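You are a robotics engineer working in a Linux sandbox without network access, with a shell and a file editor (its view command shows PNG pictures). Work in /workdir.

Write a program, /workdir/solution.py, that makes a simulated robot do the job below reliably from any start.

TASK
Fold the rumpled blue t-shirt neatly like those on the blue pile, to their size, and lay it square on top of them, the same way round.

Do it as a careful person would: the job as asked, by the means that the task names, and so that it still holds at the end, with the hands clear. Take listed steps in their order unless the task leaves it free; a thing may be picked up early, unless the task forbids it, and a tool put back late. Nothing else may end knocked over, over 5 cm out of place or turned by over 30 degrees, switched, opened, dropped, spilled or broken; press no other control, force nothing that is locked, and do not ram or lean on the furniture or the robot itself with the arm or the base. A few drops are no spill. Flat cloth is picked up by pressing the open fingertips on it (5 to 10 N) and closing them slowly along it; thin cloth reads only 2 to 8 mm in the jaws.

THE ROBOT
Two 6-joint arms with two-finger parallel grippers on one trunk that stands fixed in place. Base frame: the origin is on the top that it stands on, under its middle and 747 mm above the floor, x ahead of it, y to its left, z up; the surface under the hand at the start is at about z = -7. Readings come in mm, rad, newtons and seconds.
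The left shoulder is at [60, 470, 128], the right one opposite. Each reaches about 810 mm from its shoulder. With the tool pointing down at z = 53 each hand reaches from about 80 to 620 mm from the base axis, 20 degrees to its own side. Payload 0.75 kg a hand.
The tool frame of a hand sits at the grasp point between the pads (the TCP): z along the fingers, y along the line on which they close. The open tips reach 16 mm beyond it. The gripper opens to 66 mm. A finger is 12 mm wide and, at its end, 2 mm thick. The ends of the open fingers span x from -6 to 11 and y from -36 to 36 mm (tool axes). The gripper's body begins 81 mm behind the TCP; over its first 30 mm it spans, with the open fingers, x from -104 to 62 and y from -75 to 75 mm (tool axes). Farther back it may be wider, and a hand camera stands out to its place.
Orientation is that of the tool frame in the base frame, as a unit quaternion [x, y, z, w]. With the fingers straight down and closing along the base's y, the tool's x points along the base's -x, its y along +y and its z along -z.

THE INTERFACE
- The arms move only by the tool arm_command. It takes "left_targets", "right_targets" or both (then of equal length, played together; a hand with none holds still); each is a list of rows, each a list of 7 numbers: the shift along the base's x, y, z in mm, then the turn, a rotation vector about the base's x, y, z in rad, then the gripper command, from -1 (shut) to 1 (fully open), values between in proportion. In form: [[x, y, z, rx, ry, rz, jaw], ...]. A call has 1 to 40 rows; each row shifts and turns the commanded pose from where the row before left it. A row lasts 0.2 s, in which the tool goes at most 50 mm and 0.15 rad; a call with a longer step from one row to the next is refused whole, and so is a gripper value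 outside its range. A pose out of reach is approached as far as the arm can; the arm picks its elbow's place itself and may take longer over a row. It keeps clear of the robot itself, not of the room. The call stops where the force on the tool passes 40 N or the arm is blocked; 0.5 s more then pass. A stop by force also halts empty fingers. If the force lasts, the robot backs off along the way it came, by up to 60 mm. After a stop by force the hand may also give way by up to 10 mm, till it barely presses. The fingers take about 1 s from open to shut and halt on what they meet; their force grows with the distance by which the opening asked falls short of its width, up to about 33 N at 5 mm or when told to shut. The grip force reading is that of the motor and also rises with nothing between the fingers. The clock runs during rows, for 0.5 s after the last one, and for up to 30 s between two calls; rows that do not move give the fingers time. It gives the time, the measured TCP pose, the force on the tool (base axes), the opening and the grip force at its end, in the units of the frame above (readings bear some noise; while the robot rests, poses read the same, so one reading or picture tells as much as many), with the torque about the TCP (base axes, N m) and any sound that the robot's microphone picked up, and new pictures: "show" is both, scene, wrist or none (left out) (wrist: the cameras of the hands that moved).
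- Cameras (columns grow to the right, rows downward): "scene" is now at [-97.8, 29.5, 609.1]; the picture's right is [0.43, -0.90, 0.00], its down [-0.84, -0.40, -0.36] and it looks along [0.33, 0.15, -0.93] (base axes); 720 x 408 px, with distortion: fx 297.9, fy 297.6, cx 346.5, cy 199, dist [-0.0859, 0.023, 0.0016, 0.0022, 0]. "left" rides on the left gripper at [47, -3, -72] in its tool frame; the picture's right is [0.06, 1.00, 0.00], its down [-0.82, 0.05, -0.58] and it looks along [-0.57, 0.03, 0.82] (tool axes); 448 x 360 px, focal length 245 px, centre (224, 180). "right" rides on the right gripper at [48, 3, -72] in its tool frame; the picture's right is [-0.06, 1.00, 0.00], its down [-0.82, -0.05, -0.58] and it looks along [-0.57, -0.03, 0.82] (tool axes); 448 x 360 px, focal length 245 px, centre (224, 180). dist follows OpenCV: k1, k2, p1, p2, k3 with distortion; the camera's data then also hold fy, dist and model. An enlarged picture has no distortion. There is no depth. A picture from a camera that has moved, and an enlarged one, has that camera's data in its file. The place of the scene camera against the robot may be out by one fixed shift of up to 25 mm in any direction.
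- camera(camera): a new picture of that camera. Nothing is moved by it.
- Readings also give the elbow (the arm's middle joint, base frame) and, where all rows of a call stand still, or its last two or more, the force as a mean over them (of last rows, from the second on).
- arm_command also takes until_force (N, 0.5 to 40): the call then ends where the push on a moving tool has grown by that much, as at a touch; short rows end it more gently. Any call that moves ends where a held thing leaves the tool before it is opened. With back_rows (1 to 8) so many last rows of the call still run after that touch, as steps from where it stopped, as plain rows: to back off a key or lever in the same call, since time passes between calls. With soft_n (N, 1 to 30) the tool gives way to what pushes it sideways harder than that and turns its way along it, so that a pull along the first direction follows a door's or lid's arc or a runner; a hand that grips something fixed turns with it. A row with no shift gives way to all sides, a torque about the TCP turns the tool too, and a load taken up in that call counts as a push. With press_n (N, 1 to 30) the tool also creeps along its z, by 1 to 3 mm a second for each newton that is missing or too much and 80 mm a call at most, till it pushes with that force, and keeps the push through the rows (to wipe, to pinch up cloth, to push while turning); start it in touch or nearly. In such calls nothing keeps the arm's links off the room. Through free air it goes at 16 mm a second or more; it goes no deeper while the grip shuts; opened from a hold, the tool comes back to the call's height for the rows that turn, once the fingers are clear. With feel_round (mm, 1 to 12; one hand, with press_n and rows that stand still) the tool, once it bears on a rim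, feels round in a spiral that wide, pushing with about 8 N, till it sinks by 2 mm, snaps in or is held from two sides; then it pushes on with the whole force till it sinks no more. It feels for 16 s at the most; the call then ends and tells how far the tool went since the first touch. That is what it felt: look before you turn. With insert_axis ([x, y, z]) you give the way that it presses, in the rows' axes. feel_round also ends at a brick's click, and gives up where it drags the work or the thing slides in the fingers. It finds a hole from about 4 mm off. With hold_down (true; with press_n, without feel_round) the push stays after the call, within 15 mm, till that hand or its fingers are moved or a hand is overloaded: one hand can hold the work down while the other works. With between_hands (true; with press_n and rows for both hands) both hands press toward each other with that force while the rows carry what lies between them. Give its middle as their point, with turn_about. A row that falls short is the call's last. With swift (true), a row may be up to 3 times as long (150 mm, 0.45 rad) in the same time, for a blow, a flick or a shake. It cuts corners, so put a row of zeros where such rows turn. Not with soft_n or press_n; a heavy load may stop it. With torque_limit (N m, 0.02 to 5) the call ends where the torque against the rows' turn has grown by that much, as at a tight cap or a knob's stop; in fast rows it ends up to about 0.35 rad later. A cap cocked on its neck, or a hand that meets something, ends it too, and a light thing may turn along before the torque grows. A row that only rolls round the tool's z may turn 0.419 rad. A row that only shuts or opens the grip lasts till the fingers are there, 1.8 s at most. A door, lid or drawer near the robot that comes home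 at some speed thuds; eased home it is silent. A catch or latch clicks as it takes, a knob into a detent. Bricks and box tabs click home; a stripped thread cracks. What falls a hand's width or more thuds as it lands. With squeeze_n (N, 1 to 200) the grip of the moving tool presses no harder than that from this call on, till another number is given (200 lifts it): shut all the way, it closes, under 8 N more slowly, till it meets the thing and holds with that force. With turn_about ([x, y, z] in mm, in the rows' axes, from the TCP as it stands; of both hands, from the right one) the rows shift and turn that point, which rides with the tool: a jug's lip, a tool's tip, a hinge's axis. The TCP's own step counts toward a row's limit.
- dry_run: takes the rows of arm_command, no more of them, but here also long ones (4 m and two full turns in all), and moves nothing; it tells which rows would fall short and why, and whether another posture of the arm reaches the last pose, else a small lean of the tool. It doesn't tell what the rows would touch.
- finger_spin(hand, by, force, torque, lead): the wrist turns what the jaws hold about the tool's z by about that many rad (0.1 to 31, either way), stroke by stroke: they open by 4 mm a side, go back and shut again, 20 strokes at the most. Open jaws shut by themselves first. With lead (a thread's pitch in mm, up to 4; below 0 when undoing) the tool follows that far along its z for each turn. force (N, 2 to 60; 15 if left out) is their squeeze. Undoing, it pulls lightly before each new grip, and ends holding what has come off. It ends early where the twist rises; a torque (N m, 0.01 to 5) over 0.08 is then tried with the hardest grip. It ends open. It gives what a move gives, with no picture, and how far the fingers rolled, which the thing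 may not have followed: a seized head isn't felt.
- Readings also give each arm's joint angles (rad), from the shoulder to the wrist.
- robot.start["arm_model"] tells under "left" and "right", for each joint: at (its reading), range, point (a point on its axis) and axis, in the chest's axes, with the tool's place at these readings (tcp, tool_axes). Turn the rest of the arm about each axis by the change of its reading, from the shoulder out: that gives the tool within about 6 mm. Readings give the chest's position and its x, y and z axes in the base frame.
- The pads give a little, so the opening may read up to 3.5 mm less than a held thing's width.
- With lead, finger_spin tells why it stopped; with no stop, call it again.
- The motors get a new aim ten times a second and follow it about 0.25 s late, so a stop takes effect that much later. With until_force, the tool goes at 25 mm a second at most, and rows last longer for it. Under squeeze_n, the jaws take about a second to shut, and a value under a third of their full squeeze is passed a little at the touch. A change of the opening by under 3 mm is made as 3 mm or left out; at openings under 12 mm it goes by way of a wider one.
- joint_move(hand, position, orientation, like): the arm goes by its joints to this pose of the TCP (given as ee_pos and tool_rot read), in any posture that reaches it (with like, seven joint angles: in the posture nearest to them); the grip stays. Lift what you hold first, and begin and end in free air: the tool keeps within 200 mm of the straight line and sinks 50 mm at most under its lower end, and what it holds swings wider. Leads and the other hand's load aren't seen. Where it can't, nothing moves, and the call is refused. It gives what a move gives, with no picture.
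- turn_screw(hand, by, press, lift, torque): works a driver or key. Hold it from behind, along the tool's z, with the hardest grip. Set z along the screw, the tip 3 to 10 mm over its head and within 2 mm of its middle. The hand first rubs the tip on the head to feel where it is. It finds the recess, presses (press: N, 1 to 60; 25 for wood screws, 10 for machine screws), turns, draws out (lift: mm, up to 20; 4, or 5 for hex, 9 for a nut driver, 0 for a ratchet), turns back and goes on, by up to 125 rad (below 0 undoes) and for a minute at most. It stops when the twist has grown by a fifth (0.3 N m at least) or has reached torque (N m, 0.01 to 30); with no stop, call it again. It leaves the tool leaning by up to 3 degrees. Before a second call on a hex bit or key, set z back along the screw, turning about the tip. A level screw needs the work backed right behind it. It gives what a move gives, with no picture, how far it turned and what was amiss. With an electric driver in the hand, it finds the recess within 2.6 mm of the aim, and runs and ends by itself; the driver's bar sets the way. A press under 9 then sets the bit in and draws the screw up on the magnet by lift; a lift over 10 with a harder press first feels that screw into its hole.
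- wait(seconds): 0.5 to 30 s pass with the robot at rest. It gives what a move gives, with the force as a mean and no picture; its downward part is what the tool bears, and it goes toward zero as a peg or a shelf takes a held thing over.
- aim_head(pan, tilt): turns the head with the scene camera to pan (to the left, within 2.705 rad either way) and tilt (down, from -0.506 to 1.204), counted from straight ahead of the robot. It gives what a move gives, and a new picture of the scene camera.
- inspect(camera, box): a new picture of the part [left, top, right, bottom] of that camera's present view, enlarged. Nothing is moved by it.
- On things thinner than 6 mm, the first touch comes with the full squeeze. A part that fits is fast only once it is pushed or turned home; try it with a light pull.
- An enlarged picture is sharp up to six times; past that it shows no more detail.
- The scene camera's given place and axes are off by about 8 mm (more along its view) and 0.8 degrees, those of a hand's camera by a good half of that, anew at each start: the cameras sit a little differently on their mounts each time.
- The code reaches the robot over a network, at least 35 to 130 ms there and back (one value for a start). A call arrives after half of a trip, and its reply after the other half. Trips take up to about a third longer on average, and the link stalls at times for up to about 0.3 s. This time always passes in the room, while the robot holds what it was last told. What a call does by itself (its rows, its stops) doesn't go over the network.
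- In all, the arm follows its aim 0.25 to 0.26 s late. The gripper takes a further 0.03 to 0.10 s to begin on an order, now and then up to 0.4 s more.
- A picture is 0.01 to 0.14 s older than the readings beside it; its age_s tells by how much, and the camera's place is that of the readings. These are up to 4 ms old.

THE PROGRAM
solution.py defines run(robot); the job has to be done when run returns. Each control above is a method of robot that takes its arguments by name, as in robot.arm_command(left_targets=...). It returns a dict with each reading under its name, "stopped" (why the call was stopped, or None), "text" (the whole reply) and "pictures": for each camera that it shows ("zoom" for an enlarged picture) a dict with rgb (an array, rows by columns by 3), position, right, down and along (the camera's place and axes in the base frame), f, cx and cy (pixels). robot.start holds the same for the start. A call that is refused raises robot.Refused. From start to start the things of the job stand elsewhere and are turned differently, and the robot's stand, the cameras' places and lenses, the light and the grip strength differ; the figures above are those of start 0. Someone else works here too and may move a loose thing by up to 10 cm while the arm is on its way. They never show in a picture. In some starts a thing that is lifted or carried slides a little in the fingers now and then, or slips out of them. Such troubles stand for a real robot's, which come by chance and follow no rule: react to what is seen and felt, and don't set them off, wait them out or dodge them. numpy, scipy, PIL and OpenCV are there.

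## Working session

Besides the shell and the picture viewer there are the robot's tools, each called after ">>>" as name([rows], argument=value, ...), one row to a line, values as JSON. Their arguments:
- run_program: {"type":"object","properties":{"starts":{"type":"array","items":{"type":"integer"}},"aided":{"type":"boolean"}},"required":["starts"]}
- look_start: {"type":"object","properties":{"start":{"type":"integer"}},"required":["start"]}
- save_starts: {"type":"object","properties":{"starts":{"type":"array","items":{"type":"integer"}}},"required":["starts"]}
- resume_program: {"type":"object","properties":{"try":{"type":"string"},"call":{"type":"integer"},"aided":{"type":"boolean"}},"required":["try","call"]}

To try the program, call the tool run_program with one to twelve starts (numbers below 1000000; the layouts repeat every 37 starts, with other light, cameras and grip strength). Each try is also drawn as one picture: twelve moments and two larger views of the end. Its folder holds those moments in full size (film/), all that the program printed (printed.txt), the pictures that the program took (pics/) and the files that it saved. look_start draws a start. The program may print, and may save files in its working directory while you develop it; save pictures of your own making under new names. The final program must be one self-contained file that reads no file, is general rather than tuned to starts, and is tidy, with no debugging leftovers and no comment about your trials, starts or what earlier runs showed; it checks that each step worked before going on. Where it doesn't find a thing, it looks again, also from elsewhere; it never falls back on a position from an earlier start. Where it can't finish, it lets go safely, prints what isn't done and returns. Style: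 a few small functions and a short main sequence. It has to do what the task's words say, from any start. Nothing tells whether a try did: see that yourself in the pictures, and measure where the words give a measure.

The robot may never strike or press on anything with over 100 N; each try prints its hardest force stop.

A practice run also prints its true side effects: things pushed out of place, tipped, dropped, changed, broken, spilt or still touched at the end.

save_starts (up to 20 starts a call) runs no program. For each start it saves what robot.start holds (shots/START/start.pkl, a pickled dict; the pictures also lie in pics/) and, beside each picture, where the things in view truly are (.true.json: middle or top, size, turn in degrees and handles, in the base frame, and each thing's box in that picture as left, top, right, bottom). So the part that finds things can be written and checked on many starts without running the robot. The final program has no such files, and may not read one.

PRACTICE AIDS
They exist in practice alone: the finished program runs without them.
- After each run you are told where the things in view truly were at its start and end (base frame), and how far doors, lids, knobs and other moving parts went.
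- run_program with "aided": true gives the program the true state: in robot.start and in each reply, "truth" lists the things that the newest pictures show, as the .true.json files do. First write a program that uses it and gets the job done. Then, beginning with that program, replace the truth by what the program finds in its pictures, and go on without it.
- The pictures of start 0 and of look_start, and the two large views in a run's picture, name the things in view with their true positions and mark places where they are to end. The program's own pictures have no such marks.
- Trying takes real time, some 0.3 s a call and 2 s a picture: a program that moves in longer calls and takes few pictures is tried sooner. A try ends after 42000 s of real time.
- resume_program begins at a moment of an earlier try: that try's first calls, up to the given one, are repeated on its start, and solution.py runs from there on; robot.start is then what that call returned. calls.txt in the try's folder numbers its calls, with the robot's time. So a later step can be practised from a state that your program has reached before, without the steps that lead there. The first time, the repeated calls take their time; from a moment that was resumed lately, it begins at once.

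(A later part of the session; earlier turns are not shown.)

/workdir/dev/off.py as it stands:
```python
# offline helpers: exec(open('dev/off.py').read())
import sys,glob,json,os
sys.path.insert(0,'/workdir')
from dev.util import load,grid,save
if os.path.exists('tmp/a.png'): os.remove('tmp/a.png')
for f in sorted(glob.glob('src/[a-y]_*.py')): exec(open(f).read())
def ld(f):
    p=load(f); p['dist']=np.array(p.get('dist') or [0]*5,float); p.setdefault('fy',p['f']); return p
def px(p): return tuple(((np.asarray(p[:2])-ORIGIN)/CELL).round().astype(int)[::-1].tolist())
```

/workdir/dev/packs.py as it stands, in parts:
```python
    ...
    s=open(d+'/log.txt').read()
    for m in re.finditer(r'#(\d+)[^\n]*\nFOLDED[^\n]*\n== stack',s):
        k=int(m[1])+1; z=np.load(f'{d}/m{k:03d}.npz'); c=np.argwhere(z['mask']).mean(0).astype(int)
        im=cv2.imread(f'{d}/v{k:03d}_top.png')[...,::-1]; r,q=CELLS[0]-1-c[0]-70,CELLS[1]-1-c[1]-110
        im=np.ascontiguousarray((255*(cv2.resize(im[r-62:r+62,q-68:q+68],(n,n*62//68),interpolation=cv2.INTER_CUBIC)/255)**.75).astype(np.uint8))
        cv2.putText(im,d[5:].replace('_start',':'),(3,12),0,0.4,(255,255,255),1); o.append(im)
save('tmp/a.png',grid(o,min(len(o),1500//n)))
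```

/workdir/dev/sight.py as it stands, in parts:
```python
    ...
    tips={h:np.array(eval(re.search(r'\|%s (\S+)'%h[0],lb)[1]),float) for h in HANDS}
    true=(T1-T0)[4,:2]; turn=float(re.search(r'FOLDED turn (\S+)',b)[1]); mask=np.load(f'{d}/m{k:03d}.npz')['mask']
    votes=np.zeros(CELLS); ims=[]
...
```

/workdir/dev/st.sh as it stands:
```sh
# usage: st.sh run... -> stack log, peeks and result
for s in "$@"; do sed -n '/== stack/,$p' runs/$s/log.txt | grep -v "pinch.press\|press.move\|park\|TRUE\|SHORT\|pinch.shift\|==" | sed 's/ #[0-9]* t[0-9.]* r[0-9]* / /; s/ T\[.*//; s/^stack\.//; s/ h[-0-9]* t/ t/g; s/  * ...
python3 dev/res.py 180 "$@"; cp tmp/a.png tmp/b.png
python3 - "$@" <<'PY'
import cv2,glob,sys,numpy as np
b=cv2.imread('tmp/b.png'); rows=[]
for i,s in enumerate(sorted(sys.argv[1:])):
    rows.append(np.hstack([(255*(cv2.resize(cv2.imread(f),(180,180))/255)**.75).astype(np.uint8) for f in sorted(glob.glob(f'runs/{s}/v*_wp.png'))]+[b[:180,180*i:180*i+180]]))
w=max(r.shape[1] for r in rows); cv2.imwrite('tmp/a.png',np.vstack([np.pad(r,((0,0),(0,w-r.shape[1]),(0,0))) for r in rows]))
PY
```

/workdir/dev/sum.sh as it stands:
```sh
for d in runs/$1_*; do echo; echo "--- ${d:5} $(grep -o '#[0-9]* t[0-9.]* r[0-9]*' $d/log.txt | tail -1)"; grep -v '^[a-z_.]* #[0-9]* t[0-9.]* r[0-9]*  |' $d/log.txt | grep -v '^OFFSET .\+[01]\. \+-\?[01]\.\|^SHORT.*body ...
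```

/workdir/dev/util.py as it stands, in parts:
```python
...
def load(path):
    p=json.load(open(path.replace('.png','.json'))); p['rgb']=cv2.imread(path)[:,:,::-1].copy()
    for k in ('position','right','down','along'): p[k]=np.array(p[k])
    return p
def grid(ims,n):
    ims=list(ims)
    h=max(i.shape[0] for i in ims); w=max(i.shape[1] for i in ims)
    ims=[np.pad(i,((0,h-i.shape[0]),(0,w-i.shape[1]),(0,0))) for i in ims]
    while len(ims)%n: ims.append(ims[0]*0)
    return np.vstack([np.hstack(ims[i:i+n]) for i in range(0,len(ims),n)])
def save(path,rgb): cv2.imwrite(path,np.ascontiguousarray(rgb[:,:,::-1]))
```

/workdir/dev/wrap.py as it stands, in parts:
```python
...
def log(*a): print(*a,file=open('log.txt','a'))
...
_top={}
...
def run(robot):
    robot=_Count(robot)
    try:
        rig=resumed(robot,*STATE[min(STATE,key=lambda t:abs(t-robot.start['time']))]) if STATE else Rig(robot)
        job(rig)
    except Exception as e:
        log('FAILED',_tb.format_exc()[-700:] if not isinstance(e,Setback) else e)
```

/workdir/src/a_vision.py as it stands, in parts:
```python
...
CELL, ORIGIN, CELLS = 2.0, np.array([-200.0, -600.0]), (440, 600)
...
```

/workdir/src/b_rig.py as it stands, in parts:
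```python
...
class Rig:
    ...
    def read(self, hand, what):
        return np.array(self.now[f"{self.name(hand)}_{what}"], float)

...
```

```bash
cd /workdir && bash dev/st.sh 059_start86; ls runs/059_start86 runs/059_start86/film | tr '\n' ' '
```

```text
press.touch.grip |l [259,-126,-5] t22 F[3,-4,12] g65.3 |r [116,-100,1] t6 F[1,2,11] g66.0 
press.touch.grip |l [259,-126,-5] t23 F[3,-5,13] g65.1 |r [116,-100,1] t6 F[1,1,12] g66.0 
lift.pinch.grip |l [247,-130,-5] t23 F[-8,11,8] g7.7 |r [122,-99,1] t8 F[5,3,14] g7.3 
lift.move |l [255,72,246] t31 F[2,-18,1] g6.8 |r [227,-35,242] t24 F[-2,1,-6] g6.6 
turn_over.move |l [248,90,245] t53 F[-8,6,-4] g2.2 |r [238,-38,232] t47 F[6,9,2] g5.7 
lay.move |l [295,239,238] t38 F[9,-4,2] g2.2 |r [278,106,243] t46 F[-6,-13,-6] g5.7 
lay.move |l [291,248,197] t32 F[9,-2,2] g2.2 |r [281,111,204] t46 F[2,3,5] g5.7 
lay.move |l [170,263,115] t34 F[6,-4,2] g2.2 |r [161,126,109] t45 F[2,4,4] g5.7 
PILE MOVED 117 stack.lay.move [-2. 3. 0. -3.]
lay.settle |l [137,267,76] t32 F[2,2,5] g2.2 |r [129,133,78] t46 F[2,3,6] g5.7 
OFFSET [-38. -10. 20.] emblem 0.0 out 0.0
align.settle |l [131,271,72] t28 F[-4,5,-3] g2.2 |r [102,133,73] t45 F[4,-11,3] g5.9 
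OFFSET [-22. -4. 16.] emblem 0.0 out 1380.0
align.settle |l [129,266,77] t26 F[6,-4,1] g2.2 |r [85,137,75] t40 F[3,-13,1] g5.9 
OFFSET [-9. 7. 12.] emblem 0.0 out 0.0
align.settle |l [130,265,78] t25 F[7,-4,1] g2.2 |r [83,138,76] t40 F[2,-12,-1] g5.7 
smooth.grip |l [131,266,77] t25 F[4,-3,0] g32.1 |r [81,140,77] t40 F[2,-6,3] g31.0 
smooth.shift |l [138,297,94] t25 F[-2,-4,-6] g32.1 |r [71,119,80] t38 F[0,12,-3] g31.9 
smooth.shift |l [139,297,138] t25 F[1,-1,-6] g32.1 |r [72,116,119] t38 F[1,-1,-6] g31.9 
smooth.move |l [122,248,129] t31 F[-3,6,-2] g12.1 |r [89,159,147] t42 F[0,-14,-2] g11.9 
smooth.settle |l [123,240,87] t28 F[1,1,4] g12.1 |r [90,165,87] t41 F[0,4,4] g11.9 
smooth.touch.grip |l [124,241,83] t28 F[1,1,4] g12.1 |r [90,164,83] t41 F[0,0,3] g11.9 
smooth.touch.grip |l [124,241,81] t28 F[0,0,5] g12.1 |r [90,165,79] t41 F[0,4,5] g11.7 
smooth.touch.grip |l [123,241,77] t28 F[1,1,5] g12.1 |r [90,165,78] t41 F[0,4,5] g11.7 
smooth.touch.grip |l [124,240,75] t28 F[1,0,5] g12.1 |r [90,165,78] t41 F[0,3,5] g11.7 
smooth |l [130,261,68] t28 F[3,-10,-1] g12.1 |r [88,153,75] t41 F[-1,16,7] g10.8 
smooth.shift |l [129,265,122] t28 F[-1,-1,-6] g12.1 |r [87,146,107] t38 F[1,-2,-6] g11.9 
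OFFSET [-7. 7. 8.] emblem 0.88 out 2696.0
SETBACK the shirt sticks out beyond the pile
runs/059_start86: calls.txt film film.png log.txt m012.npz m024.npz m034.npz m045.npz m058.npz m070.npz m074.npz m082.npz m084.npz m089.npz m105.npz pics printed.txt solution.py state.pkl v012_top.png v024_top.png v034_top.png v045_top.png v058_top.png v070_top.png v074_top.png v082_top.png v084_top.png v089_top.png v098_ws.png v105_top.png v119_wp.png v121_wp.png v123_wp.png v137_wp.png  runs/059_start86/film: 00_0s.png 01_17s.png 02_39s.png 03_58s.png 04_76s.png 05_99s.png 06_120s.png 07_143s.png 08_172s.png 09_204s.png 10_242s.png 11_284s.png 
```

View /workdir/tmp/a.png

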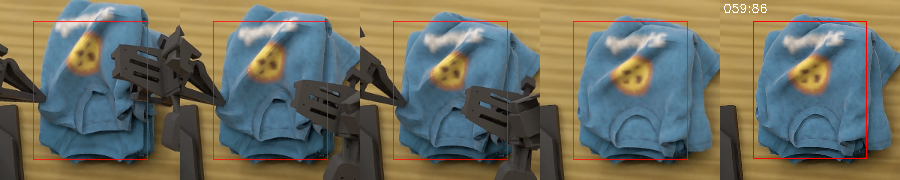

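```bash
cd /workdir && for d in runs/04[678]_* runs/059_*; do s=$(sed -n '/== stack/,$p' $d/log.txt | grep "pinch.grip\|lift.move\|turn_over\|lay.move\|stack.move" | sed 's/^[^|]*|//; s/ T\[.*//; s/[lr] \[[^]]*\] h[-0-9]* t[0-9]* F\[[^]]*\]//g; s/ //g; s/g//g' | head -7 | tr '\n' ' '); [ -n "$s" ] && echo "${d:5} $s"; done; for s in 84 88 91 96 81; do sed -n '/== stack/,$p' runs/059_start$s/log.txt | grep "lift.move\|turn_over" | sed 's/ #[0-9]* t[0-9.]* r[0-9]* / /; s/ T\[.*//'; done
```

```text
046_start39 8.3|7.8 7.2|6.6 7.3|7.0 7.4|6.9 7.4|7.0 7.5|7.0 
046_start40 7.0|7.9 6.3|7.4 6.5|7.6 6.7|7.4 6.8|7.4 7.2|7.7 
046_start45 8.0|8.4 6.4|7.6 5.2|7.6 5.2|7.6 5.6|7.6 5.6|8.0 
046_start60 7.4|9.6 6.5|7.4 5.6|5.0 5.6|5.0 5.6|5.0 5.6|5.0 
047_start39 6.4|8.1 5.6|7.7 5.7|7.4 5.8|7.6 6.2|8.0 
047_start41 9.7|7.5 9.0|7.3 9.9|7.7 0.9|5.9 
047_start42 6.7|8.4 4.8|7.7 5.3|7.4 6.0|7.4 4.1|7.4 
047_start43 6.9|3.7 3.5 0.0 
047_start45 9.6|9.6 7.2|0.4 6.8|0.4 6.8|0.4 6.8|0.4 
047_start46 7.0|7.0 6.5|5.2 6.7|5.2 7.4|5.6 5.2 5.0|4.7 5.0|4.7 
047_start48 7.8|3.4 3.1 2.0 
047_start58 7.2|10.1 0.0|7.9 
047_start60 7.8|7.4 4.7|2.8 4.3|2.8 4.3|2.8 4.3|2.5 
047_start62 7.0|9.7 0.0|8.0 
048_start39 8.9|7.4 7.6|6.7 7.6|6.6 7.7|6.7 7.8|6.8 
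048_start41 8.1|6.6 7.7|5.1 7.5|5.1 7.5|5.1 6.4 7.7|5.5 7.7|5.5 
048_start45 8.8|9.2 7.2|8.4 7.2|8.4 7.2|8.0 7.2|8.4 
048_start46 8.6|8.6 7.9|7.7 7.9|7.7 7.9|7.7 9.4 7.9|8.6 7.7|8.8 
048_start48 7.5|8.8 6.5|7.8 6.8|7.8 6.8|7.5 6.5|7.8 
048_start58 7.9|7.9 6.8|7.2 6.8|6.8 6.8|6.8 7.2|6.8 
048_start60 7.1|8.4 5.6|7.4 5.6|7.4 5.6|7.4 5.6|7.4 
048_start62 7.1|8.2 6.5|7.4 6.5|7.3 6.6|7.4 6.6|7.4 
059_start75 4.2|7.4 3.4 2.3 
059_start81 8.0|6.6 7.3|6.3 7.3|5.2 7.3|5.2 7.3|5.2 7.3|5.2 
059_start84 7.2|8.2 6.5|7.0 5.1|7.0 5.1|7.0 5.1|7.0 5.2|7.3 
059_start86 7.7|7.3 6.8|6.6 2.2|5.7 2.2|5.7 2.2|5.7 2.2|5.7 PILEMOVED117stack.lay.move[-2.3.0.-3.] 
059_start87 4.8|8.6 3.1 0.0 
059_start88 7.9|9.4 6.0|7.9 5.5|8.2 5.5|7.9 6.0|7.9 6.7|8.2 
059_start91 5.0|8.5 4.5|7.7 4.3|7.4 4.3|7.4 4.3|7.4 4.5|7.8 
059_start94 3.5|7.8 2.7 0.0 
059_start96 7.8|7.6 6.8|6.8 6.8|6.8 7.0|6.8 7.2|7.0 7.0|7.4 
stack.lift.move  |l [252,78,248] h0 t30 F[3,-15,3] g6.5 |r [229,-32,258] h-1 t24 F[-3,-3,-7] g7.0 
stack.turn_over.move  |l [241,87,252] h-178 t53 F[-6,-2,-4] g5.1 |r [240,-34,236] h179 t48 F[5,16,2] g7.0 
stack.lift.move  |l [258,79,239] h-4 t30 F[4,-11,4] g6.0 |r [228,-34,237] h-5 t24 F[-3,-3,-5] g7.9 
stack.turn_over.move  |l [240,85,239] h177 t52 F[-7,-1,-5] g5.5 |r [235,-38,231] h174 t47 F[6,14,2] g8.2 
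stack.lift.move  |l [246,79,242] h6 t30 F[2,-11,0] g4.5 |r [236,-36,250] h5 t25 F[-5,-2,-7] g7.7 
stack.turn_over.move  |l [234,86,247] h-172 t53 F[-5,-3,-5] g4.3 |r [246,-36,231] h-176 t49 F[6,17,2] g7.4 
stack.lift.move  |l [253,82,259] h-0 t31 F[3,-8,2] g6.8 |r [235,-40,254] h-1 t25 F[-5,-9,-6] g6.8 
stack.turn_over.move  |l [236,88,250] h-178 t52 F[-6,0,-5] g6.8 |r [241,-38,238] h179 t48 F[6,14,3] g6.8 
stack.lift.move  |l [229,81,271] h-174 t34 F[-8,8,-7] g7.3 |r [261,-42,254] h-175 t24 F[7,11,4] g6.3 
stack.turn_over.move  |l [233,86,249] h3 t52 F[-1,1,-5] g7.3 |r [236,-48,259] h7 t48 F[-6,2,-3] g5.2 
```

```bash
cd /workdir && bash dev/sum.sh 059 90 | cut -c1-900
```

```text
--- 059_start74 #113 t202.9 r2909
0.92 a173 7.2 down 41856; [[55,-8],[-2,418]] -> None;0.97 a274 4.7 up 80484; [[-235,320],[223,287]] -> None;0.94 a188 5.9 up 59812; [[-51,-35],[8,441]] -> (TURN,[L,'ri;SETBACK the fingers did not catch the cloth;
--- 059_start75 #121 t243.1 r3427
0.98 a130 3.0 up 70476; [[158,23],[-188,305]] -> (F1,[R]);0.97 a189 3.4 down 97988; [[-138,9],[-87,379]] -> (TURN,[L,'r;0.98 a179 3.7 up 86896; [[-72,16],[-86,391]] -> (TURN,[L,'r;0.99 a179 4.2 down 85268;F 0.5  316 437 0.75;F 0.5  255 395 0.67;F 1.5  179 421 0.84;F 0.0  176 430 0.9;SIGHT [-18 27] err [-1 1];F -2.6  200 216 0.88;SETBACK the fingers did not catch the cloth;
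--- 059_start81 #151 t294.7 r4493
0.85 a169 9.6 down 34260; [[83,20],[3,418]] -> None;0.98 a131 3.0 down 64192; [[158,34],[-212,356]] -> (F1,[R]);0.95 a186 5.2 up 91948; [[-120,10],[-83,386]] -> (TURN,[L,';0.94 a186 7.2 down 87368;F -0.5  308 424 0.75;F -0.5  263 423 0.66;F -1.0  181 430 0.82;F -2.4  180 428 0.9;SIGHT [ 3 12] err [ 6 -10];F -1.0  198 220 0.85;OFFSET [-26 6 -2] emblem 1.01 out 4;OFFSET [-15 -3 4] emblem 0.99 out 136;OFFSET [-5 -2 0] emblem 0.96 out 164;OFFSET [-0 6 2] emblem 0.96 out 148;DONE;
--- 059_start84 #132 t260.3 r3779
0.97 a133 3.6 up 69432; [[147,14],[-185,320]] -> (F1,[R]);0.96 a187 5.3 down 94144; [[-127,6],[-86,382]] -> (TURN,[L,'r;0.94 a180 6.7 up 81104; [[-68,12],[-75,393]] -> (TURN,[L,'r;0.97 a178 4.8 down 82600;F 1.5  308 433 0.77;F 1.5  248 388 0.72;F 4.0  175 422 0.83;F 0.9  174 423 0.91;SIGHT [-9 24] err [-4 -1];F -10.8  174 218 0.89;OFFSET [-40 -12 8] emblem 0.0 out 0;OFFSET [-20 -10 6] emblem 0.0 out 0;OFFSET [-10 -4 0] emblem 0.0 out 0;OFFSET [ 0 -4 -2] emblem 1.05 out 0;DONE;
--- 059_start86 #136 t283.6 r4605
0.96 a125 4.3 up 67472; [[146,30],[-169,306]] -> (F1,[R]);0.96 a183 6.0 down 91340; [[-126,10],[-69,384]] -> (TURN,[L,';0.96 a177 7.0 up 82476; [[-80,20],[-64,377]] -> (TURN,[L,'r;0.96 a174 5.8 down 81924;F -7.0  302 433 0.78;F -7.0  267 415 0.69;F -6.5  171 419 0.83;F -7.1  173 426 0.91;SIGHT [-18 3] err [ 1 -7];F -9.2  176 218 0.9;PILE MOVED 117 stack.lay.move [-2 3 0 -3];OFFSET [-38 -10 20] emblem 0.0 out 0;OFFSET [-22 -4 16] emblem 0.0 out 1380;OFFSET [-9 7 12] emblem 0.0 out 0;OFFSET [-7 7 8] emblem 0.88 out 2696;SETBACK the shirt sticks out beyond the pile;
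--- 059_start87 #121 t240.6 r3244
0.97 a135 3.0 up 71128; [[150,5],[-191,321]] -> (F1,[R]);0.96 a189 4.3 down 95916; [[-134,16],[-87,387]] -> (TURN,[L,';0.96 a180 4.4 up 85564; [[-77,16],[-83,391]] -> (TURN,[L,'r;0.97 a182 3.4 down 86168;F 3.0  320 428 0.76;F 3.0  260 409 0.67;F 3.1  182 416 0.87;F 3.1  176 423 0.93;SIGHT [-3 21] err [-2 -3];F 1.8  176 218 0.92;SETBACK the fingers did not catch the cloth;
--- 059_start88 #150 t289.0 r4465
0.85 a228 5.2 up 16232; [[-131,-10],[229,264]] -> None;0.98 a123 2.8 down 68752; [[169,29],[-210,328]] -> (F1,[R]);0.96 a178 4.7 up 85088; [[-91,-2],[-75,368]] -> (TURN,[L,'r;0.96 a178 6.5 down 86308;F -3.0  311 432 0.77;F -3.0  256 418 0.75;F -3.4  171 426 0.87;F -2.8  170 427 0.92;SIGHT [ 3 21] err [-0 -4];F -12.9  172 208 0.92;OFFSET [-37 -11 2] emblem 0.0 out 0;OFFSET [-19 -8 -8] emblem 0.0 out 0;OFFSET [-9 -7 -8] emblem 0.0 out 0;OFFSET [-7 -7 2] emblem 0.88 out 0;DONE;
--- 059_start90 #163 t351.0 r4972
0.98 a272 2.6 down 67956; [[-228,274],[214,259]] -> None;0.96 a131 3.0 up 62400; [[167,35],[-202,347]] -> (F1,[R]);0.97 a186 3.9 down 91368; [[-116,4],[-81,374]] -> (TURN,[L,'r;0.98 a183 4.1 up 89508; [[-91,20],[-79,391]] -> (TURN,[L,'r;0.92 a181 9.1 down 84592; [[-74,13],[-74,384]] -> None;0.93 a149 6.5 down 49964; [[118,15],[-135,426]] -> (F1,[R]);0.86 a174 12.9 up 75408; [[-32,-2],[-73,368]] -> (TURN,[L,'r;0.84 a173 14.8 down 74700; [[-17,11],[-64,384]] -> None;SETBACK the shirt does not lie open;
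--- 059_start91 #131 t258.2 r3939
0.96 a136 5.5 up 65396; [[137,42],[-174,308]] -> (F1,[R]);0.96 a190 4.6 down 87648; [[-102,20],[-72,384]] -> (TURN,[L,';0.97 a183 5.0 up 86956; [[-78,32],[-92,399]] -> (TURN,[L,'r;0.97 a186 4.0 down 83636;F 5.0  310 428 0.76;F 5.0  260 395 0.6;F 5.5  168 422 0.79;F 3.5  170 422 0.87;SIGHT [-24 9] err [-5 -3];F -3.6  177 212 0.9;OFFSET [-41 -9 0] emblem 0.0 out 0;OFFSET [-25 -5 -4] emblem 0.0 out 0;OFFSET [-9 -7 -4] emblem 0.0 out 0;OFFSET [ 3 -10 -4] emblem 1.01 out 0;DONE;
--- 059_start94 #131 t261.5 r3375
0.97 a130 2.8 up 71632; [[157,19],[-203,314]] -> (F1,[R]);0.97 a192 3.1 down 101472; [[-156,12],[-88,388]] -> (TURN,[L,';0.97 a181 3.6 up 84480; [[-78,15],[-79,394]] -> (TURN,[L,'r;0.92 a184 8.4 down 85308;F 3.0  307 425 0.77;F 3.0  273 398 0.48;F 2.1  175 422 0.87;F 2.5  174 421 0.92;SIGHT [ 0 15] err [ 2 -3];F 9.9  175 223 0.9;SETBACK the fingers did not catch the cloth;
--- 059_start96 #134 t273.9 r4097
0.96 a128 4.2 up 70024; [[159,24],[-190,304]] -> (F1,[R]);0.96 a184 5.6 down 91660; [[-111,3],[-84,377]] -> (TURN,[L,'r;0.96 a178 4.9 up 83440; [[-68,18],[-77,348]] -> (TURN,[L,'r;0.96 a181 4.1 down 85420;F 0.0  310 432 0.77;F 0.0  258 412 0.69;F 2.0  176 426 0.83;F 0.0  170 428 0.93;PILE MOVED 96 fold_half.move [-1 -4 0 -1];SIGHT [-18 9] err [-0 -3];F -6.3  176 222 0.9;OFFSET [-40 -9 4] emblem 0.0 out 0;OFFSET [-18 -3 -2] emblem 0.79 out 0;OFFSET [-6 -1 -6] emblem 0.77 out 0;OFFSET [ 2 -1 -2] emblem 0.94 out 0;DONE;
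--- 059_start98 #103 t198.9 r2797
0.88 a131 10.7 up 52752; [[185,55],[-187,356]] -> (F1,[R]);0.94 a184 7.2 down 84296; [[-99,-14],[-77,355]] -> (TURN,[L,';0.93 a181 9.5 up 72308; [[-53,34],[-53,413]] -> None;0.91 a45 8.0 up 50640; [[181,395],[-148,45]] -> None;SETBACK an arm did not get to its place;
```

```bash
cd /workdir && for s in 059_start75 059_start87 059_start94 059_start91 059_start84 059_start96 047_start43 047_start48; do echo "-- $s"; sed -n '/== stack/,$p' runs/$s/log.txt | grep -B1 "pinch.grip" | grep -v '^--' | head -6 | sed 's/ t[0-9.]* r[0-9]* / /; s/^[a-z_.]* //; s/ h[-0-9]* t[0-9]*//g; s/  */ /g'; done; python3 - <<'E'
import cv2,glob,numpy as np
o=[]
for s in (75,87,94):
    f=sorted(glob.glob(f'/workdir/runs/059_start{s}/film/*'))[-1]; im=cv2.imread(f); print(im.shape); o.append(im)
cv2.imwrite('/workdir/tmp/a.png',np.hstack(o))
E
```

```text
-- 059_start75
#110 |l [383,-73,2] F[-3,7,11] g65.2 |r [209,-64,-4] F[0,-1,11] g65.7 T[[244,-112,-5],[335,-116,1],[239,-40,-6],[329,-47,1],[262,-118,-8]]
#111 |l [371,-80,3] F[-13,12,8] g4.2 |r [217,-65,-3] F[4,-4,8] g7.4 T[[245,-113,-3],[338,-118,1],[242,-42,-6],[334,-53,-1],[264,-119,-8]]
#114 |l [376,-73,6] F[5,-3,15] g64.4 T[[243,-113,-2],[330,-120,-1],[239,-41,-6],[330,-53,5],[260,-119,-8]]
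#115 |l [371,-77,3] F[-6,5,11] g3.4 T[[243,-113,-2],[336,-122,1],[241,-41,-6],[334,-56,1],[261,-119,-8]]
#119 |l [389,-73,4] F[7,-5,12] g64.6 T[[243,-113,-2],[337,-123,-1],[240,-41,-6],[333,-56,4],[260,-120,-8]]
#120 |l [387,-76,2] F[1,-3,4] g2.3 T[[243,-113,-2],[338,-122,-1],[240,-41,-6],[337,-58,2],[260,-120,-8]]
-- 059_start87
#107 |l [344,-66,3] F[-9,16,11] g65.3 |r [204,-69,-2] F[0,-2,11] g65.8 T[[245,-103,4],[308,-95,11],[232,-54,-3],[330,-35,5],[253,-122,-4]]
#108 |l [337,-72,3] F[-12,13,9] g4.8 |r [211,-70,0] F[6,0,15] g8.6 T[[231,-104,3],[304,-96,6],[225,-54,-3],[329,-39,0],[244,-120,-4]]
#113 |l [343,-68,5] F[-1,3,11] g65.0 T[[228,-103,4],[296,-99,7],[224,-53,-3],[325,-40,4],[241,-121,-4]]
#114 |l [340,-70,1] F[-1,-1,6] g3.1 T[[229,-103,4],[298,-99,7],[224,-53,-3],[326,-40,1],[241,-121,-4]]
#119 |l [356,-69,4] F[5,-6,14] g65.3 T[[228,-103,4],[295,-100,7],[224,-53,-3],[325,-41,4],[240,-122,-4]]
#120 |l [354,-69,-1] F[0,1,2] g0.0 T[[228,-103,4],[293,-100,7],[224,-53,-3],[325,-41,4],[240,-122,-4]]
-- 059_start94
#115 |l [333,-75,-3] F[1,0,13] g64.7 |r [193,-98,-2] F[-1,0,16] g65.9 T[[242,-79,5],[286,-86,5],[207,-75,-2],[291,-32,9],[253,-144,-4]]
#116 |l [329,-79,-6] F[-3,2,9] g3.5 |r [199,-97,-1] F[4,-1,15] g7.8 T[[232,-82,2],[282,-88,2],[199,-74,-3],[288,-38,8],[245,-143,-4]]
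#122 |l [336,-80,-2] F[1,1,12] g65.1 T[[228,-82,5],[274,-89,4],[198,-74,-3],[285,-39,10],[242,-144,-4]]
#123 |l [333,-81,-8] F[-7,8,5] g2.7 T[[229,-82,3],[279,-88,2],[198,-74,-3],[286,-39,10],[243,-144,-4]]
#129 |l [347,-77,-3] F[0,1,11] g65.1 T[[228,-82,5],[276,-89,5],[198,-74,-3],[286,-39,10],[242,-144,-4]]
#130 |l [349,-75,-10] F[0,0,3] g0.0 T[[228,-82,5],[276,-89,5],[198,-74,-3],[286,-39,10],[242,-144,-4]]
-- 059_start91
#107 |l [358,-89,11] F[4,-2,12] g65.9 |r [210,-75,2] F[0,0,10] g65.9 T[[242,-141,0],[310,-116,8],[233,-60,0],[332,-61,3],[261,-134,-2]]
#108 |l [346,-95,12] F[0,-6,13] g5.0 |r [219,-77,2] F[6,-2,8] g8.5 T[[244,-144,-1],[314,-123,6],[238,-62,-1],[339,-67,3],[262,-137,-2]]
-- 059_start84
#106 |l [359,-89,7] F[-5,10,12] g65.5 |r [216,-57,-1] F[1,2,12] g66.0 T[[230,-105,4],[310,-91,11],[249,-41,-1],[336,-43,11],[257,-120,-1]]
#107 |l [346,-94,9] F[-3,-3,11] g7.2 |r [229,-58,1] F[10,2,14] g8.2 T[[230,-106,4],[315,-99,10],[248,-42,0],[336,-49,9],[256,-120,-1]]
-- 059_start96
#109 |l [333,-121,1] F[2,0,12] g65.8 |r [189,-105,-1] F[0,-1,11] g65.8 T[[231,-146,-2],[287,-145,9],[216,-78,-4],[310,-81,6],[240,-162,-6]]
#110 |l [322,-128,2] F[1,-7,12] g7.8 |r [197,-107,0] F[6,-3,8] g7.6 T[[229,-149,-3],[294,-150,6],[219,-80,-4],[312,-88,4],[244,-161,-6]]
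-- 047_start43
#214 |l [277,-97,0] F[-1,4,10] g66.0 |r [119,-81,-4] F[-1,-1,10] g66.0 T[[149,-118,1],[247,-121,8],[155,-52,-2],[230,-63,11],[168,-134,-4]]
#215 |l [262,-104,2] F[-6,1,16] g6.9 |r [123,-79,-3] F[3,6,10] g3.7 T[[146,-119,2],[252,-128,4],[158,-58,-1],[229,-74,8],[171,-133,-3]]
#219 |r [125,-77,-4] F[1,-6,20] g66.0 T[[154,-126,2],[252,-128,4],[160,-61,-1],[233,-73,10],[177,-138,-4]]
#220 |r [126,-76,-6] F[3,2,6] g3.5 T[[153,-126,2],[252,-128,4],[159,-61,0],[232,-73,9],[176,-138,-4]]
#224 |r [112,-77,-3] F[0,-5,23] g66.0 T[[157,-129,1],[253,-128,4],[161,-63,0],[233,-74,10],[181,-141,-4]]
#225 |r [103,-77,-8] F[-8,-2,10] g0.0 T[[156,-129,1],[253,-128,4],[160,-63,0],[232,-74,10],[180,-140,-4]]
-- 047_start48
#112 |l [324,-156,1] F[3,-3,13] g65.6 |r [186,-145,5] F[0,-2,12] g65.6 T[[248,-133,8],[290,-153,12],[189,-109,2],[276,-121,6],[250,-194,-1]]
#113 |l [318,-161,3] F[-5,5,12] g7.8 |r [186,-146,3] F[0,-1,4] g3.4 T[[263,-142,10],[318,-164,9],[206,-116,2],[294,-131,8],[267,-200,-1]]
#116 |r [193,-143,9] F[-5,-8,24] g65.6 T[[265,-143,11],[318,-164,9],[208,-118,2],[294,-131,8],[270,-202,-1]]
#117 |r [193,-144,5] F[-1,2,4] g3.1 T[[264,-143,10],[318,-164,9],[207,-118,3],[294,-131,8],[270,-202,-1]]
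#120 |r [180,-143,5] F[-1,-2,15] g66.0 T[[266,-143,10],[318,-164,9],[208,-119,2],[294,-131,8],[272,-203,-1]]
#121 |r [180,-143,3] F[0,-3,3] g2.0 T[[264,-143,11],[318,-164,9],[208,-118,2],[294,-131,8],[271,-203,-1]]
(400, 640, 3)
(400, 640, 3)
(400, 640, 3)
```

View /workdir/tmp/a.png

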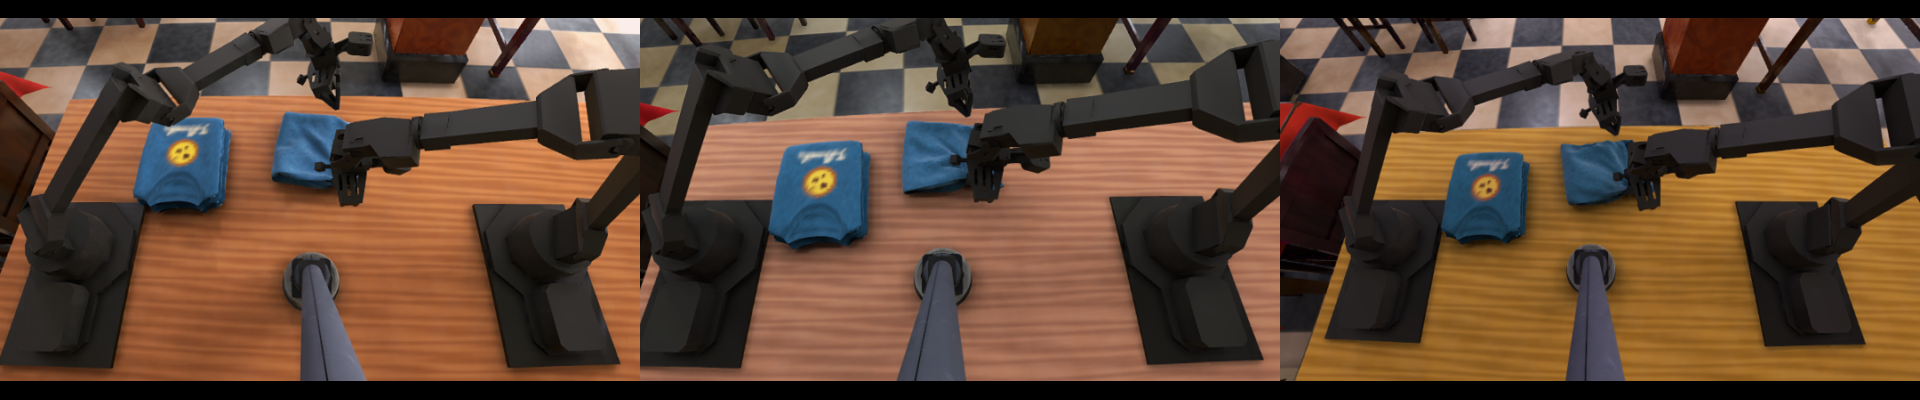

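```bash
cd /workdir && for s in 75 84 91 94; do echo "-- $s"; sed -n '/== fold_half/,/== stack/p' runs/059_start$s/log.txt | grep -v "press\|park.move\|==" | sed 's/ #[0-9]* t[0-9.]* r[0-9]* / /; s/^fold_half.//; s/ h[-0-9]* t[0-9]*//g; s/  */ /g'; done
```

```text
-- 75
pinch.grip |l [376,77,-5] F[-4,4,10] g2.9 |r [246,81,-3] F[-2,-8,12] g3.0 T[[278,84,18],[332,93,7],[252,-245,-2],[339,-239,8],[283,-321,-8]]
pinch.shift |l [370,85,1] F[-2,2,-5] g2.7 |r [244,77,6] F[-2,-9,-2] g2.9 T[[276,78,27],[325,99,8],[252,-244,-2],[340,-238,8],[283,-321,-8]]
move |l [382,203,151] F[9,-8,2] g2.7 |r [242,214,151] F[-1,-12,-1] g2.9 T[[269,189,154],[333,206,162],[238,-44,-2],[325,-40,8],[267,-122,-8]]
move |l [383,24,136] F[-10,14,-4] g2.7 |r [251,22,118] F[4,15,0] g2.9 T[[284,13,134],[339,19,135],[239,-37,-2],[326,-41,8],[262,-117,-8]]
SIGHT [-18. 27.] err [-1. 1.]
move |l [346,-57,38] F[-10,17,-1] g2.7 |r [212,-63,45] F[2,11,-3] g2.9 T[[243,-72,64],[323,-73,27],[239,-38,-4],[326,-42,6],[262,-117,-8]]
settle |l [345,-78,18] F[-10,19,0] g2.7 |r [212,-78,23] F[1,9,-2] g2.9 T[[243,-88,42],[314,-88,9],[239,-40,-4],[327,-45,3],[262,-118,-8]]
release.grip |l [347,-79,18] F[-6,11,0] g25.6 |r [212,-78,23] F[0,-1,-1] g25.8 T[[247,-90,33],[316,-87,12],[239,-40,-4],[326,-45,3],[262,-118,-8]]
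release.shift |l [347,-102,17] F[-4,9,0] g25.6 |r [212,-114,25] F[0,9,-2] g25.8 T[[244,-112,-4],[309,-91,8],[239,-40,-4],[327,-45,5],[262,-118,-8]]
release.move |l [345,-97,91] F[9,-23,2] g25.6 |r [191,-116,110] F[0,0,-5] g25.8 T[[244,-112,-5],[330,-108,31],[239,-40,-4],[328,-45,5],[263,-118,-8]]
FOLDED turn -2.6 near,far,right,left [ 198. 398. -116. 100.] size 200 216 0.88
-- 84
pinch.grip |l [357,67,1] F[5,-8,13] g2.9 |r [231,92,3] F[-2,-10,10] g2.5 T[[245,95,25],[319,75,10],[248,-235,6],[324,-213,19],[266,-313,-1]]
pinch.shift |l [350,78,5] F[-1,-1,-5] g2.9 |r [229,88,12] F[0,-11,-2] g2.4 T[[243,91,34],[312,84,16],[248,-235,6],[324,-214,19],[266,-313,-1]]
move |l [368,194,159] F[9,-8,2] g2.9 |r [231,212,161] F[0,-1,4] g2.4 T[[249,192,173],[330,200,169],[248,-43,6],[325,-25,19],[263,-123,-1]]
move |l [369,13,140] F[-8,12,-4] g2.9 |r [244,23,117] F[2,14,1] g2.4 T[[256,11,133],[336,6,144],[249,-37,6],[327,-27,19],[258,-117,-1]]
SIGHT [-9. 24.] err [-4. -1.]
move |l [343,-66,43] F[-8,15,-2] g2.9 |r [215,-58,52] F[0,11,-2] g2.4 T[[229,-67,68],[318,-72,37],[249,-38,5],[327,-30,16],[258,-118,-1]]
settle |l [346,-88,24] F[2,-3,1] g2.9 |r [220,-73,36] F[1,5,2] g2.4 T[[232,-84,52],[313,-89,21],[249,-41,3],[333,-41,13],[258,-120,-1]]
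release.grip |l [346,-88,23] F[0,-2,3] g25.8 |r [220,-73,35] F[1,-3,-1] g26.4 T[[229,-94,39],[312,-89,21],[249,-41,3],[332,-37,12],[258,-120,-1]]
release.shift |l [347,-111,22] F[-1,5,0] g25.8 |r [219,-111,28] F[-1,9,-4] g26.4 T[[229,-106,9],[308,-92,17],[249,-41,3],[333,-38,14],[258,-120,-1]]
release.move |l [336,-106,94] F[8,-19,2] g25.8 |r [194,-110,110] F[0,0,-6] g26.4 T[[229,-106,8],[308,-92,15],[249,-41,3],[333,-38,14],[258,-120,-1]]
FOLDED turn -10.8 near,far,right,left [208. 382. -78. 139.] size 174 218 0.89
-- 91
pinch.grip |l [359,53,4] F[-8,6,12] g2.4 |r [228,51,-1] F[-1,-6,12] g3.4 T[[255,58,23],[322,62,7],[261,-268,5],[350,-251,21],[292,-339,-2]]
pinch.shift |l [356,59,14] F[-6,6,-3] g2.4 |r [225,46,10] F[0,-6,-4] g3.2 T[[255,49,34],[317,60,15],[261,-268,5],[350,-251,21],[292,-339,-2]]
move |l [364,203,152] F[8,-9,2] g2.4 |r [226,205,159] F[0,-16,-1] g3.0 T[[247,188,183],[332,199,162],[233,-60,5],[324,-47,20],[262,-133,-2]]
move |l [378,25,140] F[-9,12,-4] g2.4 |r [241,16,120] F[3,15,1] g3.0 T[[269,11,147],[343,20,137],[234,-59,5],[324,-48,20],[261,-133,-2]]
SIGHT [-24. 9.] err [-5. -3.]
move |l [342,-74,42] F[-8,17,-1] g2.4 |r [206,-84,52] F[0,10,-3] g3.0 T[[232,-85,82],[315,-93,36],[233,-60,4],[327,-51,14],[261,-133,-2]]
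settle |l [344,-94,24] F[-7,17,0] g2.4 |r [209,-98,37] F[0,2,3] g3.0 T[[232,-98,70],[318,-110,16],[233,-60,3],[332,-56,12],[261,-134,-2]]
release.grip |l [345,-95,24] F[-6,18,0] g26.4 |r [209,-98,37] F[0,-1,2] g26.1 T[[243,-119,49],[317,-111,11],[233,-60,3],[332,-55,12],[261,-134,-2]]
release.shift |l [347,-118,22] F[-4,11,1] g26.4 |r [210,-137,30] F[-1,9,-3] g26.1 T[[242,-141,0],[314,-113,8],[233,-60,3],[332,-56,12],[261,-134,-2]]
release.move |l [334,-114,96] F[8,-21,2] g26.4 |r [183,-141,111] F[1,0,-6] g26.1 T[[242,-141,0],[314,-112,8],[233,-60,3],[332,-56,12],[261,-134,-2]]
FOLDED turn -3.6 near,far,right,left [ 199. 377. -124. 87.] size 177 212 0.9
-- 94
pinch.grip |l [338,55,-7] F[-2,2,11] g2.0 |r [203,46,5] F[-1,4,13] g2.7 T[[243,47,14],[277,56,12],[219,-268,5],[306,-234,10],[254,-345,-4]]
pinch.shift |l [333,62,0] F[0,-2,-6] g1.6 |r [201,37,10] F[0,0,-5] g2.3 T[[240,42,21],[274,52,17],[221,-267,5],[307,-231,10],[257,-342,-4]]
move |l [337,198,155] F[9,-8,2] g1.6 |r [189,202,151] F[0,9,3] g2.3 T[[229,170,130],[276,197,157],[204,-53,5],[292,-21,10],[237,-130,-4]]
move |l [345,28,133] F[-9,15,-6] g1.6 |r [211,17,120] F[3,15,1] g2.3 T[[250,2,89],[293,19,127],[204,-51,5],[294,-21,10],[235,-129,-4]]
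SIGHT [ 0. 15.] err [ 2. -3.]
move |l [333,-55,36] F[-8,18,-2] g1.6 |r [196,-71,46] F[0,9,-1] g2.3 T[[241,-71,23],[287,-69,28],[207,-67,5],[291,-28,8],[247,-139,-4]]
settle |l [331,-81,21] F[-2,2,3] g1.6 |r [196,-85,27] F[0,6,1] g2.3 T[[242,-81,12],[287,-86,12],[207,-75,3],[290,-33,9],[252,-144,-4]]
release.grip |l [330,-81,20] F[-2,5,2] g25.7 |r [196,-85,26] F[-1,5,0] g26.5 T[[242,-78,12],[286,-86,11],[207,-75,4],[291,-32,9],[252,-144,-4]]
release.shift |l [332,-107,18] F[-2,5,2] g25.7 |r [195,-125,23] F[0,8,-2] g26.5 T[[242,-79,12],[286,-86,10],[208,-75,4],[291,-32,9],[253,-145,-4]]
release.move |l [330,-99,86] F[10,-21,2] g25.7 |r [174,-131,112] F[0,1,-6] g26.5 T[[242,-79,12],[286,-86,10],[208,-75,4],[291,-32,9],[253,-145,-4]]
FOLDED turn 9.9 near,far,right,left [ 159. 334. -193. 30.] size 175 223 0.9
```

```bash
cd /workdir && python3 - <<'E'
import cv2,glob,numpy as np
o=[]
for f in sorted(glob.glob('/workdir/runs/059_*/v*_ws.png')):
    im=(255*(cv2.imread(f)/255)**.75).astype(np.uint8); cv2.putText(im,f.split('/')[-2][-2:],(3,12),0,0.4,(255,255,255),1); o.append(im)
o+=[o[0]*0]*(10-len(o))
cv2.imwrite('/workdir/tmp/a.png',np.vstack([np.hstack(o[:5]),np.hstack(o[5:])]))
E
```

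```text
(no output)
```

View /workdir/tmp/a.png

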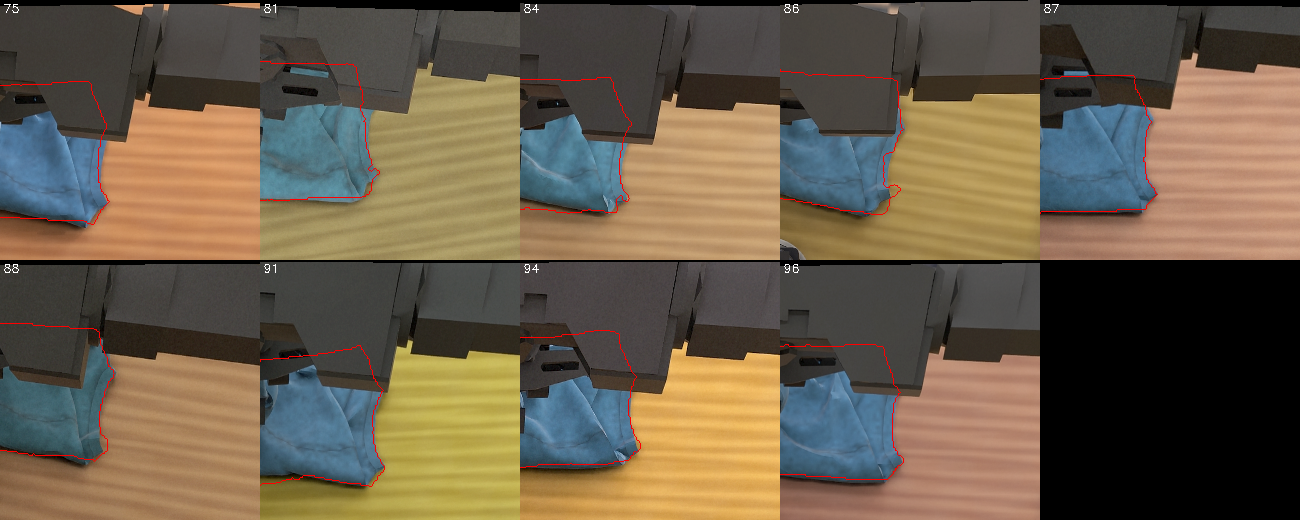

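```bash
cd /workdir && cat > dev/strips.py <<'E'
# usage: strips.py px run... -> the strips as seen after fold_side, with the pinch marks
exec(open('dev/off.py').read())
import re
n=int(sys.argv[1]); o=[]
for d in sorted(sum([glob.glob('runs/'+x) for x in sys.argv[2:]],[])):
    s=open(d+'/log.txt').read()
    for m in re.finditer(r'#(\d+)[^\n]*\nFOLDED[^\n]*\n== fold_half',s):
        k=int(m[1])+1; z=np.load(f'{d}/m{k:03d}.npz'); c=np.argwhere(z['mask']).mean(0).astype(int)
        im=cv2.imread(f'{d}/v{k:03d}_top.png')[...,::-1]; r,q=CELLS[0]-1-c[0]-70,CELLS[1]-1-c[1]-110
        im=np.ascontiguousarray((255*(cv2.resize(im[r-60:r+60,q-120:q+120],(n,n//2),interpolation=cv2.INTER_CUBIC)/255)**.75).astype(np.uint8))
        cv2.putText(im,d[5:].replace('_start',':'),(3,12),0,0.4,(255,255,255),1); o.append(im)
save('tmp/a.png',grid(o,min(len(o),1500//n)))
E
python3 dev/strips.py 440 '059_*'
```

```text
(no output)
```

View /workdir/tmp/a.png

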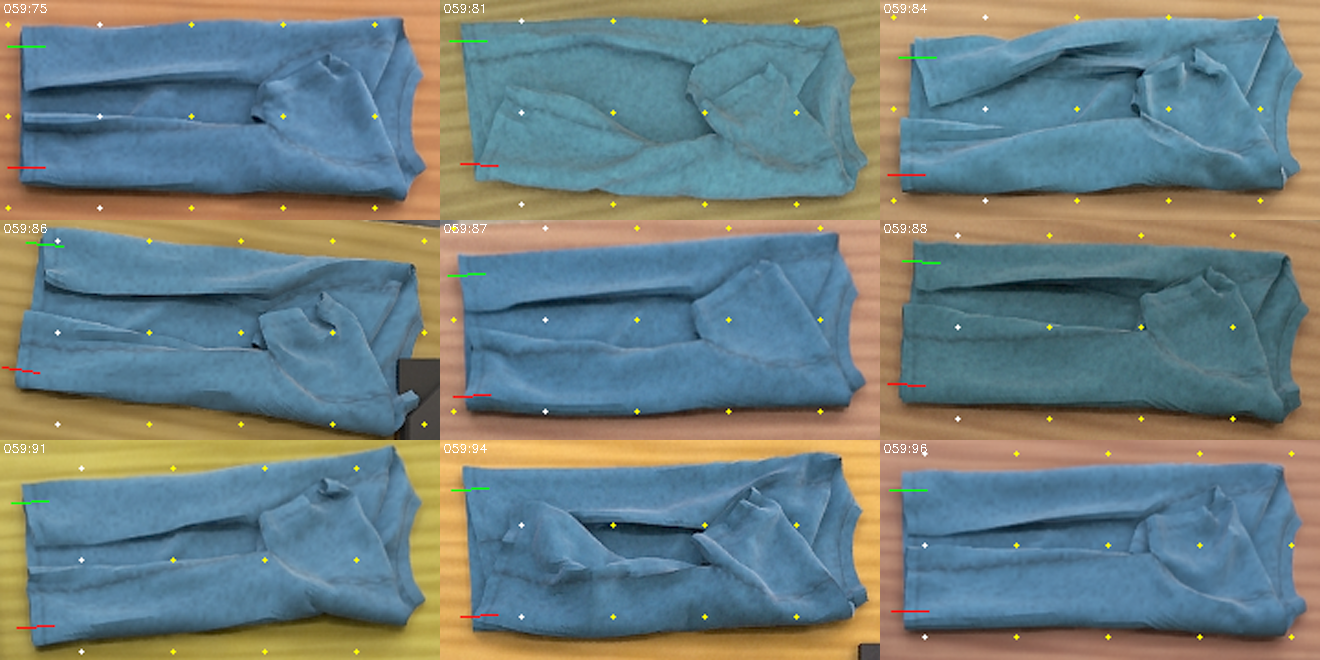

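```bash
cd /workdir && cat runs/059_start81/printed.txt | head; f=$(ls shots/*/pics/*scene*.true.json | head -1); python3 -c "
import json;d=json.load(open('$f'))
for t in (d if isinstance(d,list) else d.get('things',d)): print(str(t)[:700])"; cat dev/res.py
```

```text
{'name': 'rumpled blue t-shirt', 'centre': [189.0, 171.0, 18.0], 'corners': [[110.0, 109.0, 24.0], [264.0, 58.0, 0.0], [249.0, 269.0, 0.0], [90.0, 232.0, -2.0]], 'top_z': 66.0, 'own_corners': [[205.0, 160.0, -6.0], [186.0, 224.0, -6.0], [173.0, 264.0, -2.0], [236.0, 83.0, -6.0]], 'lies_open': 0.24, 'neck': [217.0, 282.0, -6.0], 'box': [291, 122, 406, 204]}
{'name': 'folded blue t-shirt', 'centre': [135.0, -229.0, 45.0], 'size': [189.0, 229.0, 21.0], 'yaw': -93.0, 'tilt': 0, 'foot_top_z': [34.0, 55.0], 'box': [463, 197, 575, 330]}
{'name': 'folded blue t-shirt', 'centre': [148.0, -231.0, 23.0], 'size': [189.0, 229.0, 21.0], 'yaw': -92.0, 'tilt': 0, 'foot_top_z': [11.0, 36.0], 'box': [461, 199, 491, 298]}
{'name': 'folded blue t-shirt', 'centre': [139.0, -227.0, 3.0], 'size': [189.0, 229.0, 21.0], 'yaw': -94.0, 'tilt': 0, 'foot_top_z': [-10.0, 15.0], 'box': [452, 203, 533, 328]}
# usage: res.py px run... -> packet (top view) and result on the pile
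exec(open('dev/off.py').read())
import pickle
a,b=[],[]; n=int(sys.argv[1])
for d in sorted(sum([glob.glob('runs/'+x) for x in sys.argv[2:]],[])):
    s=open(d+'/log.txt').read()
    if 'stack.park' not in s: continue
    st=pickle.load(open(d+'/state.pkl','rb')); P=st['pile']
    cam=remounted(ld(sorted(glob.glob(d+'/pics/*_zoom.png'))[-1]),st['error']); cam.update({k:cam[k]*st['mirror'] for k in("position","right","down","along")})
    h=150; t=np.linspace(-h,h,n); g=P['middle']+turned(np.stack(np.meshgrid(t,t,indexing='ij'),-1),P['collar'])
    im=np.ascontiguousarray((255*(np.nan_to_num(sample(cam,at_height(g,P['top']+16)))/255)**.8).astype(np.uint8))
    cv2.rectangle(im,*[tuple(int((h+q*v)*n/2/h) for v in(94.5,114.5)) for q in(-1,1)],(255,0,0),1)
    cv2.putText(im,d[5:].replace('_start',':'),(3,12),0,0.4,(255,255,255),1); b.append(im)
    fs=[f for f in sorted(glob.glob(d+'/m*.npz'))]
    if fs:
        z=np.load(fs[-1]); c=np.argwhere(z['mask']).mean(0).astype(int)
        a.append(cv2.resize(z['view'][c[0]-75:c[0]+75,c[1]-75:c[1]+75][::-1,::-1],(n,n),interpolation=cv2.INTER_CUBIC))
k=min(len(b),1500//n)
save('tmp/a.png',grid(b+(a if '-p' in sys.argv else []),k))
```

```bash
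cd /workdir && python3 dev/res.py 300 059_start81 059_start84 059_start88 059_start91 059_start96
```

```text
(no output)
```

View /workdir/tmp/a.png

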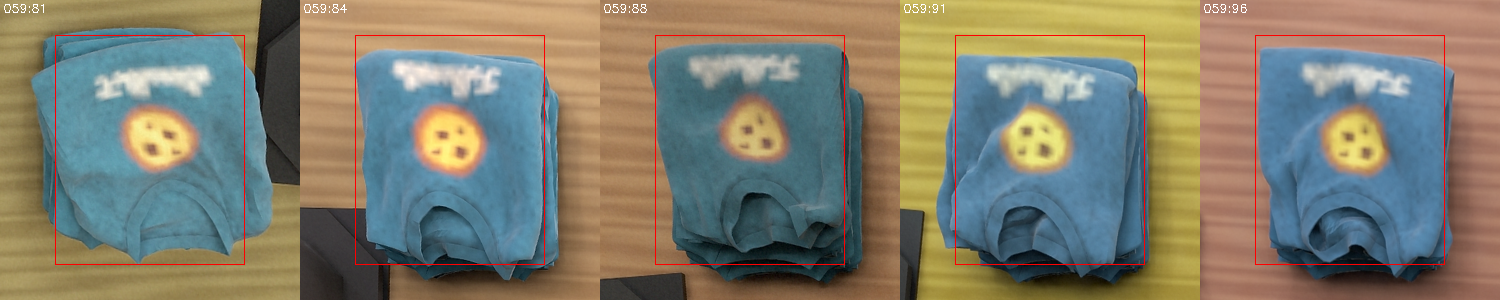

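```bash
cd /workdir && python3 - <<'E'
import cv2,numpy as np
im=cv2.imread('runs/059_start96/film.png'); print(im.shape)
cv2.imwrite('tmp/b.png',im[-im.shape[0]*2//5:])
E
```

```text
(1000, 1280, 3)
```

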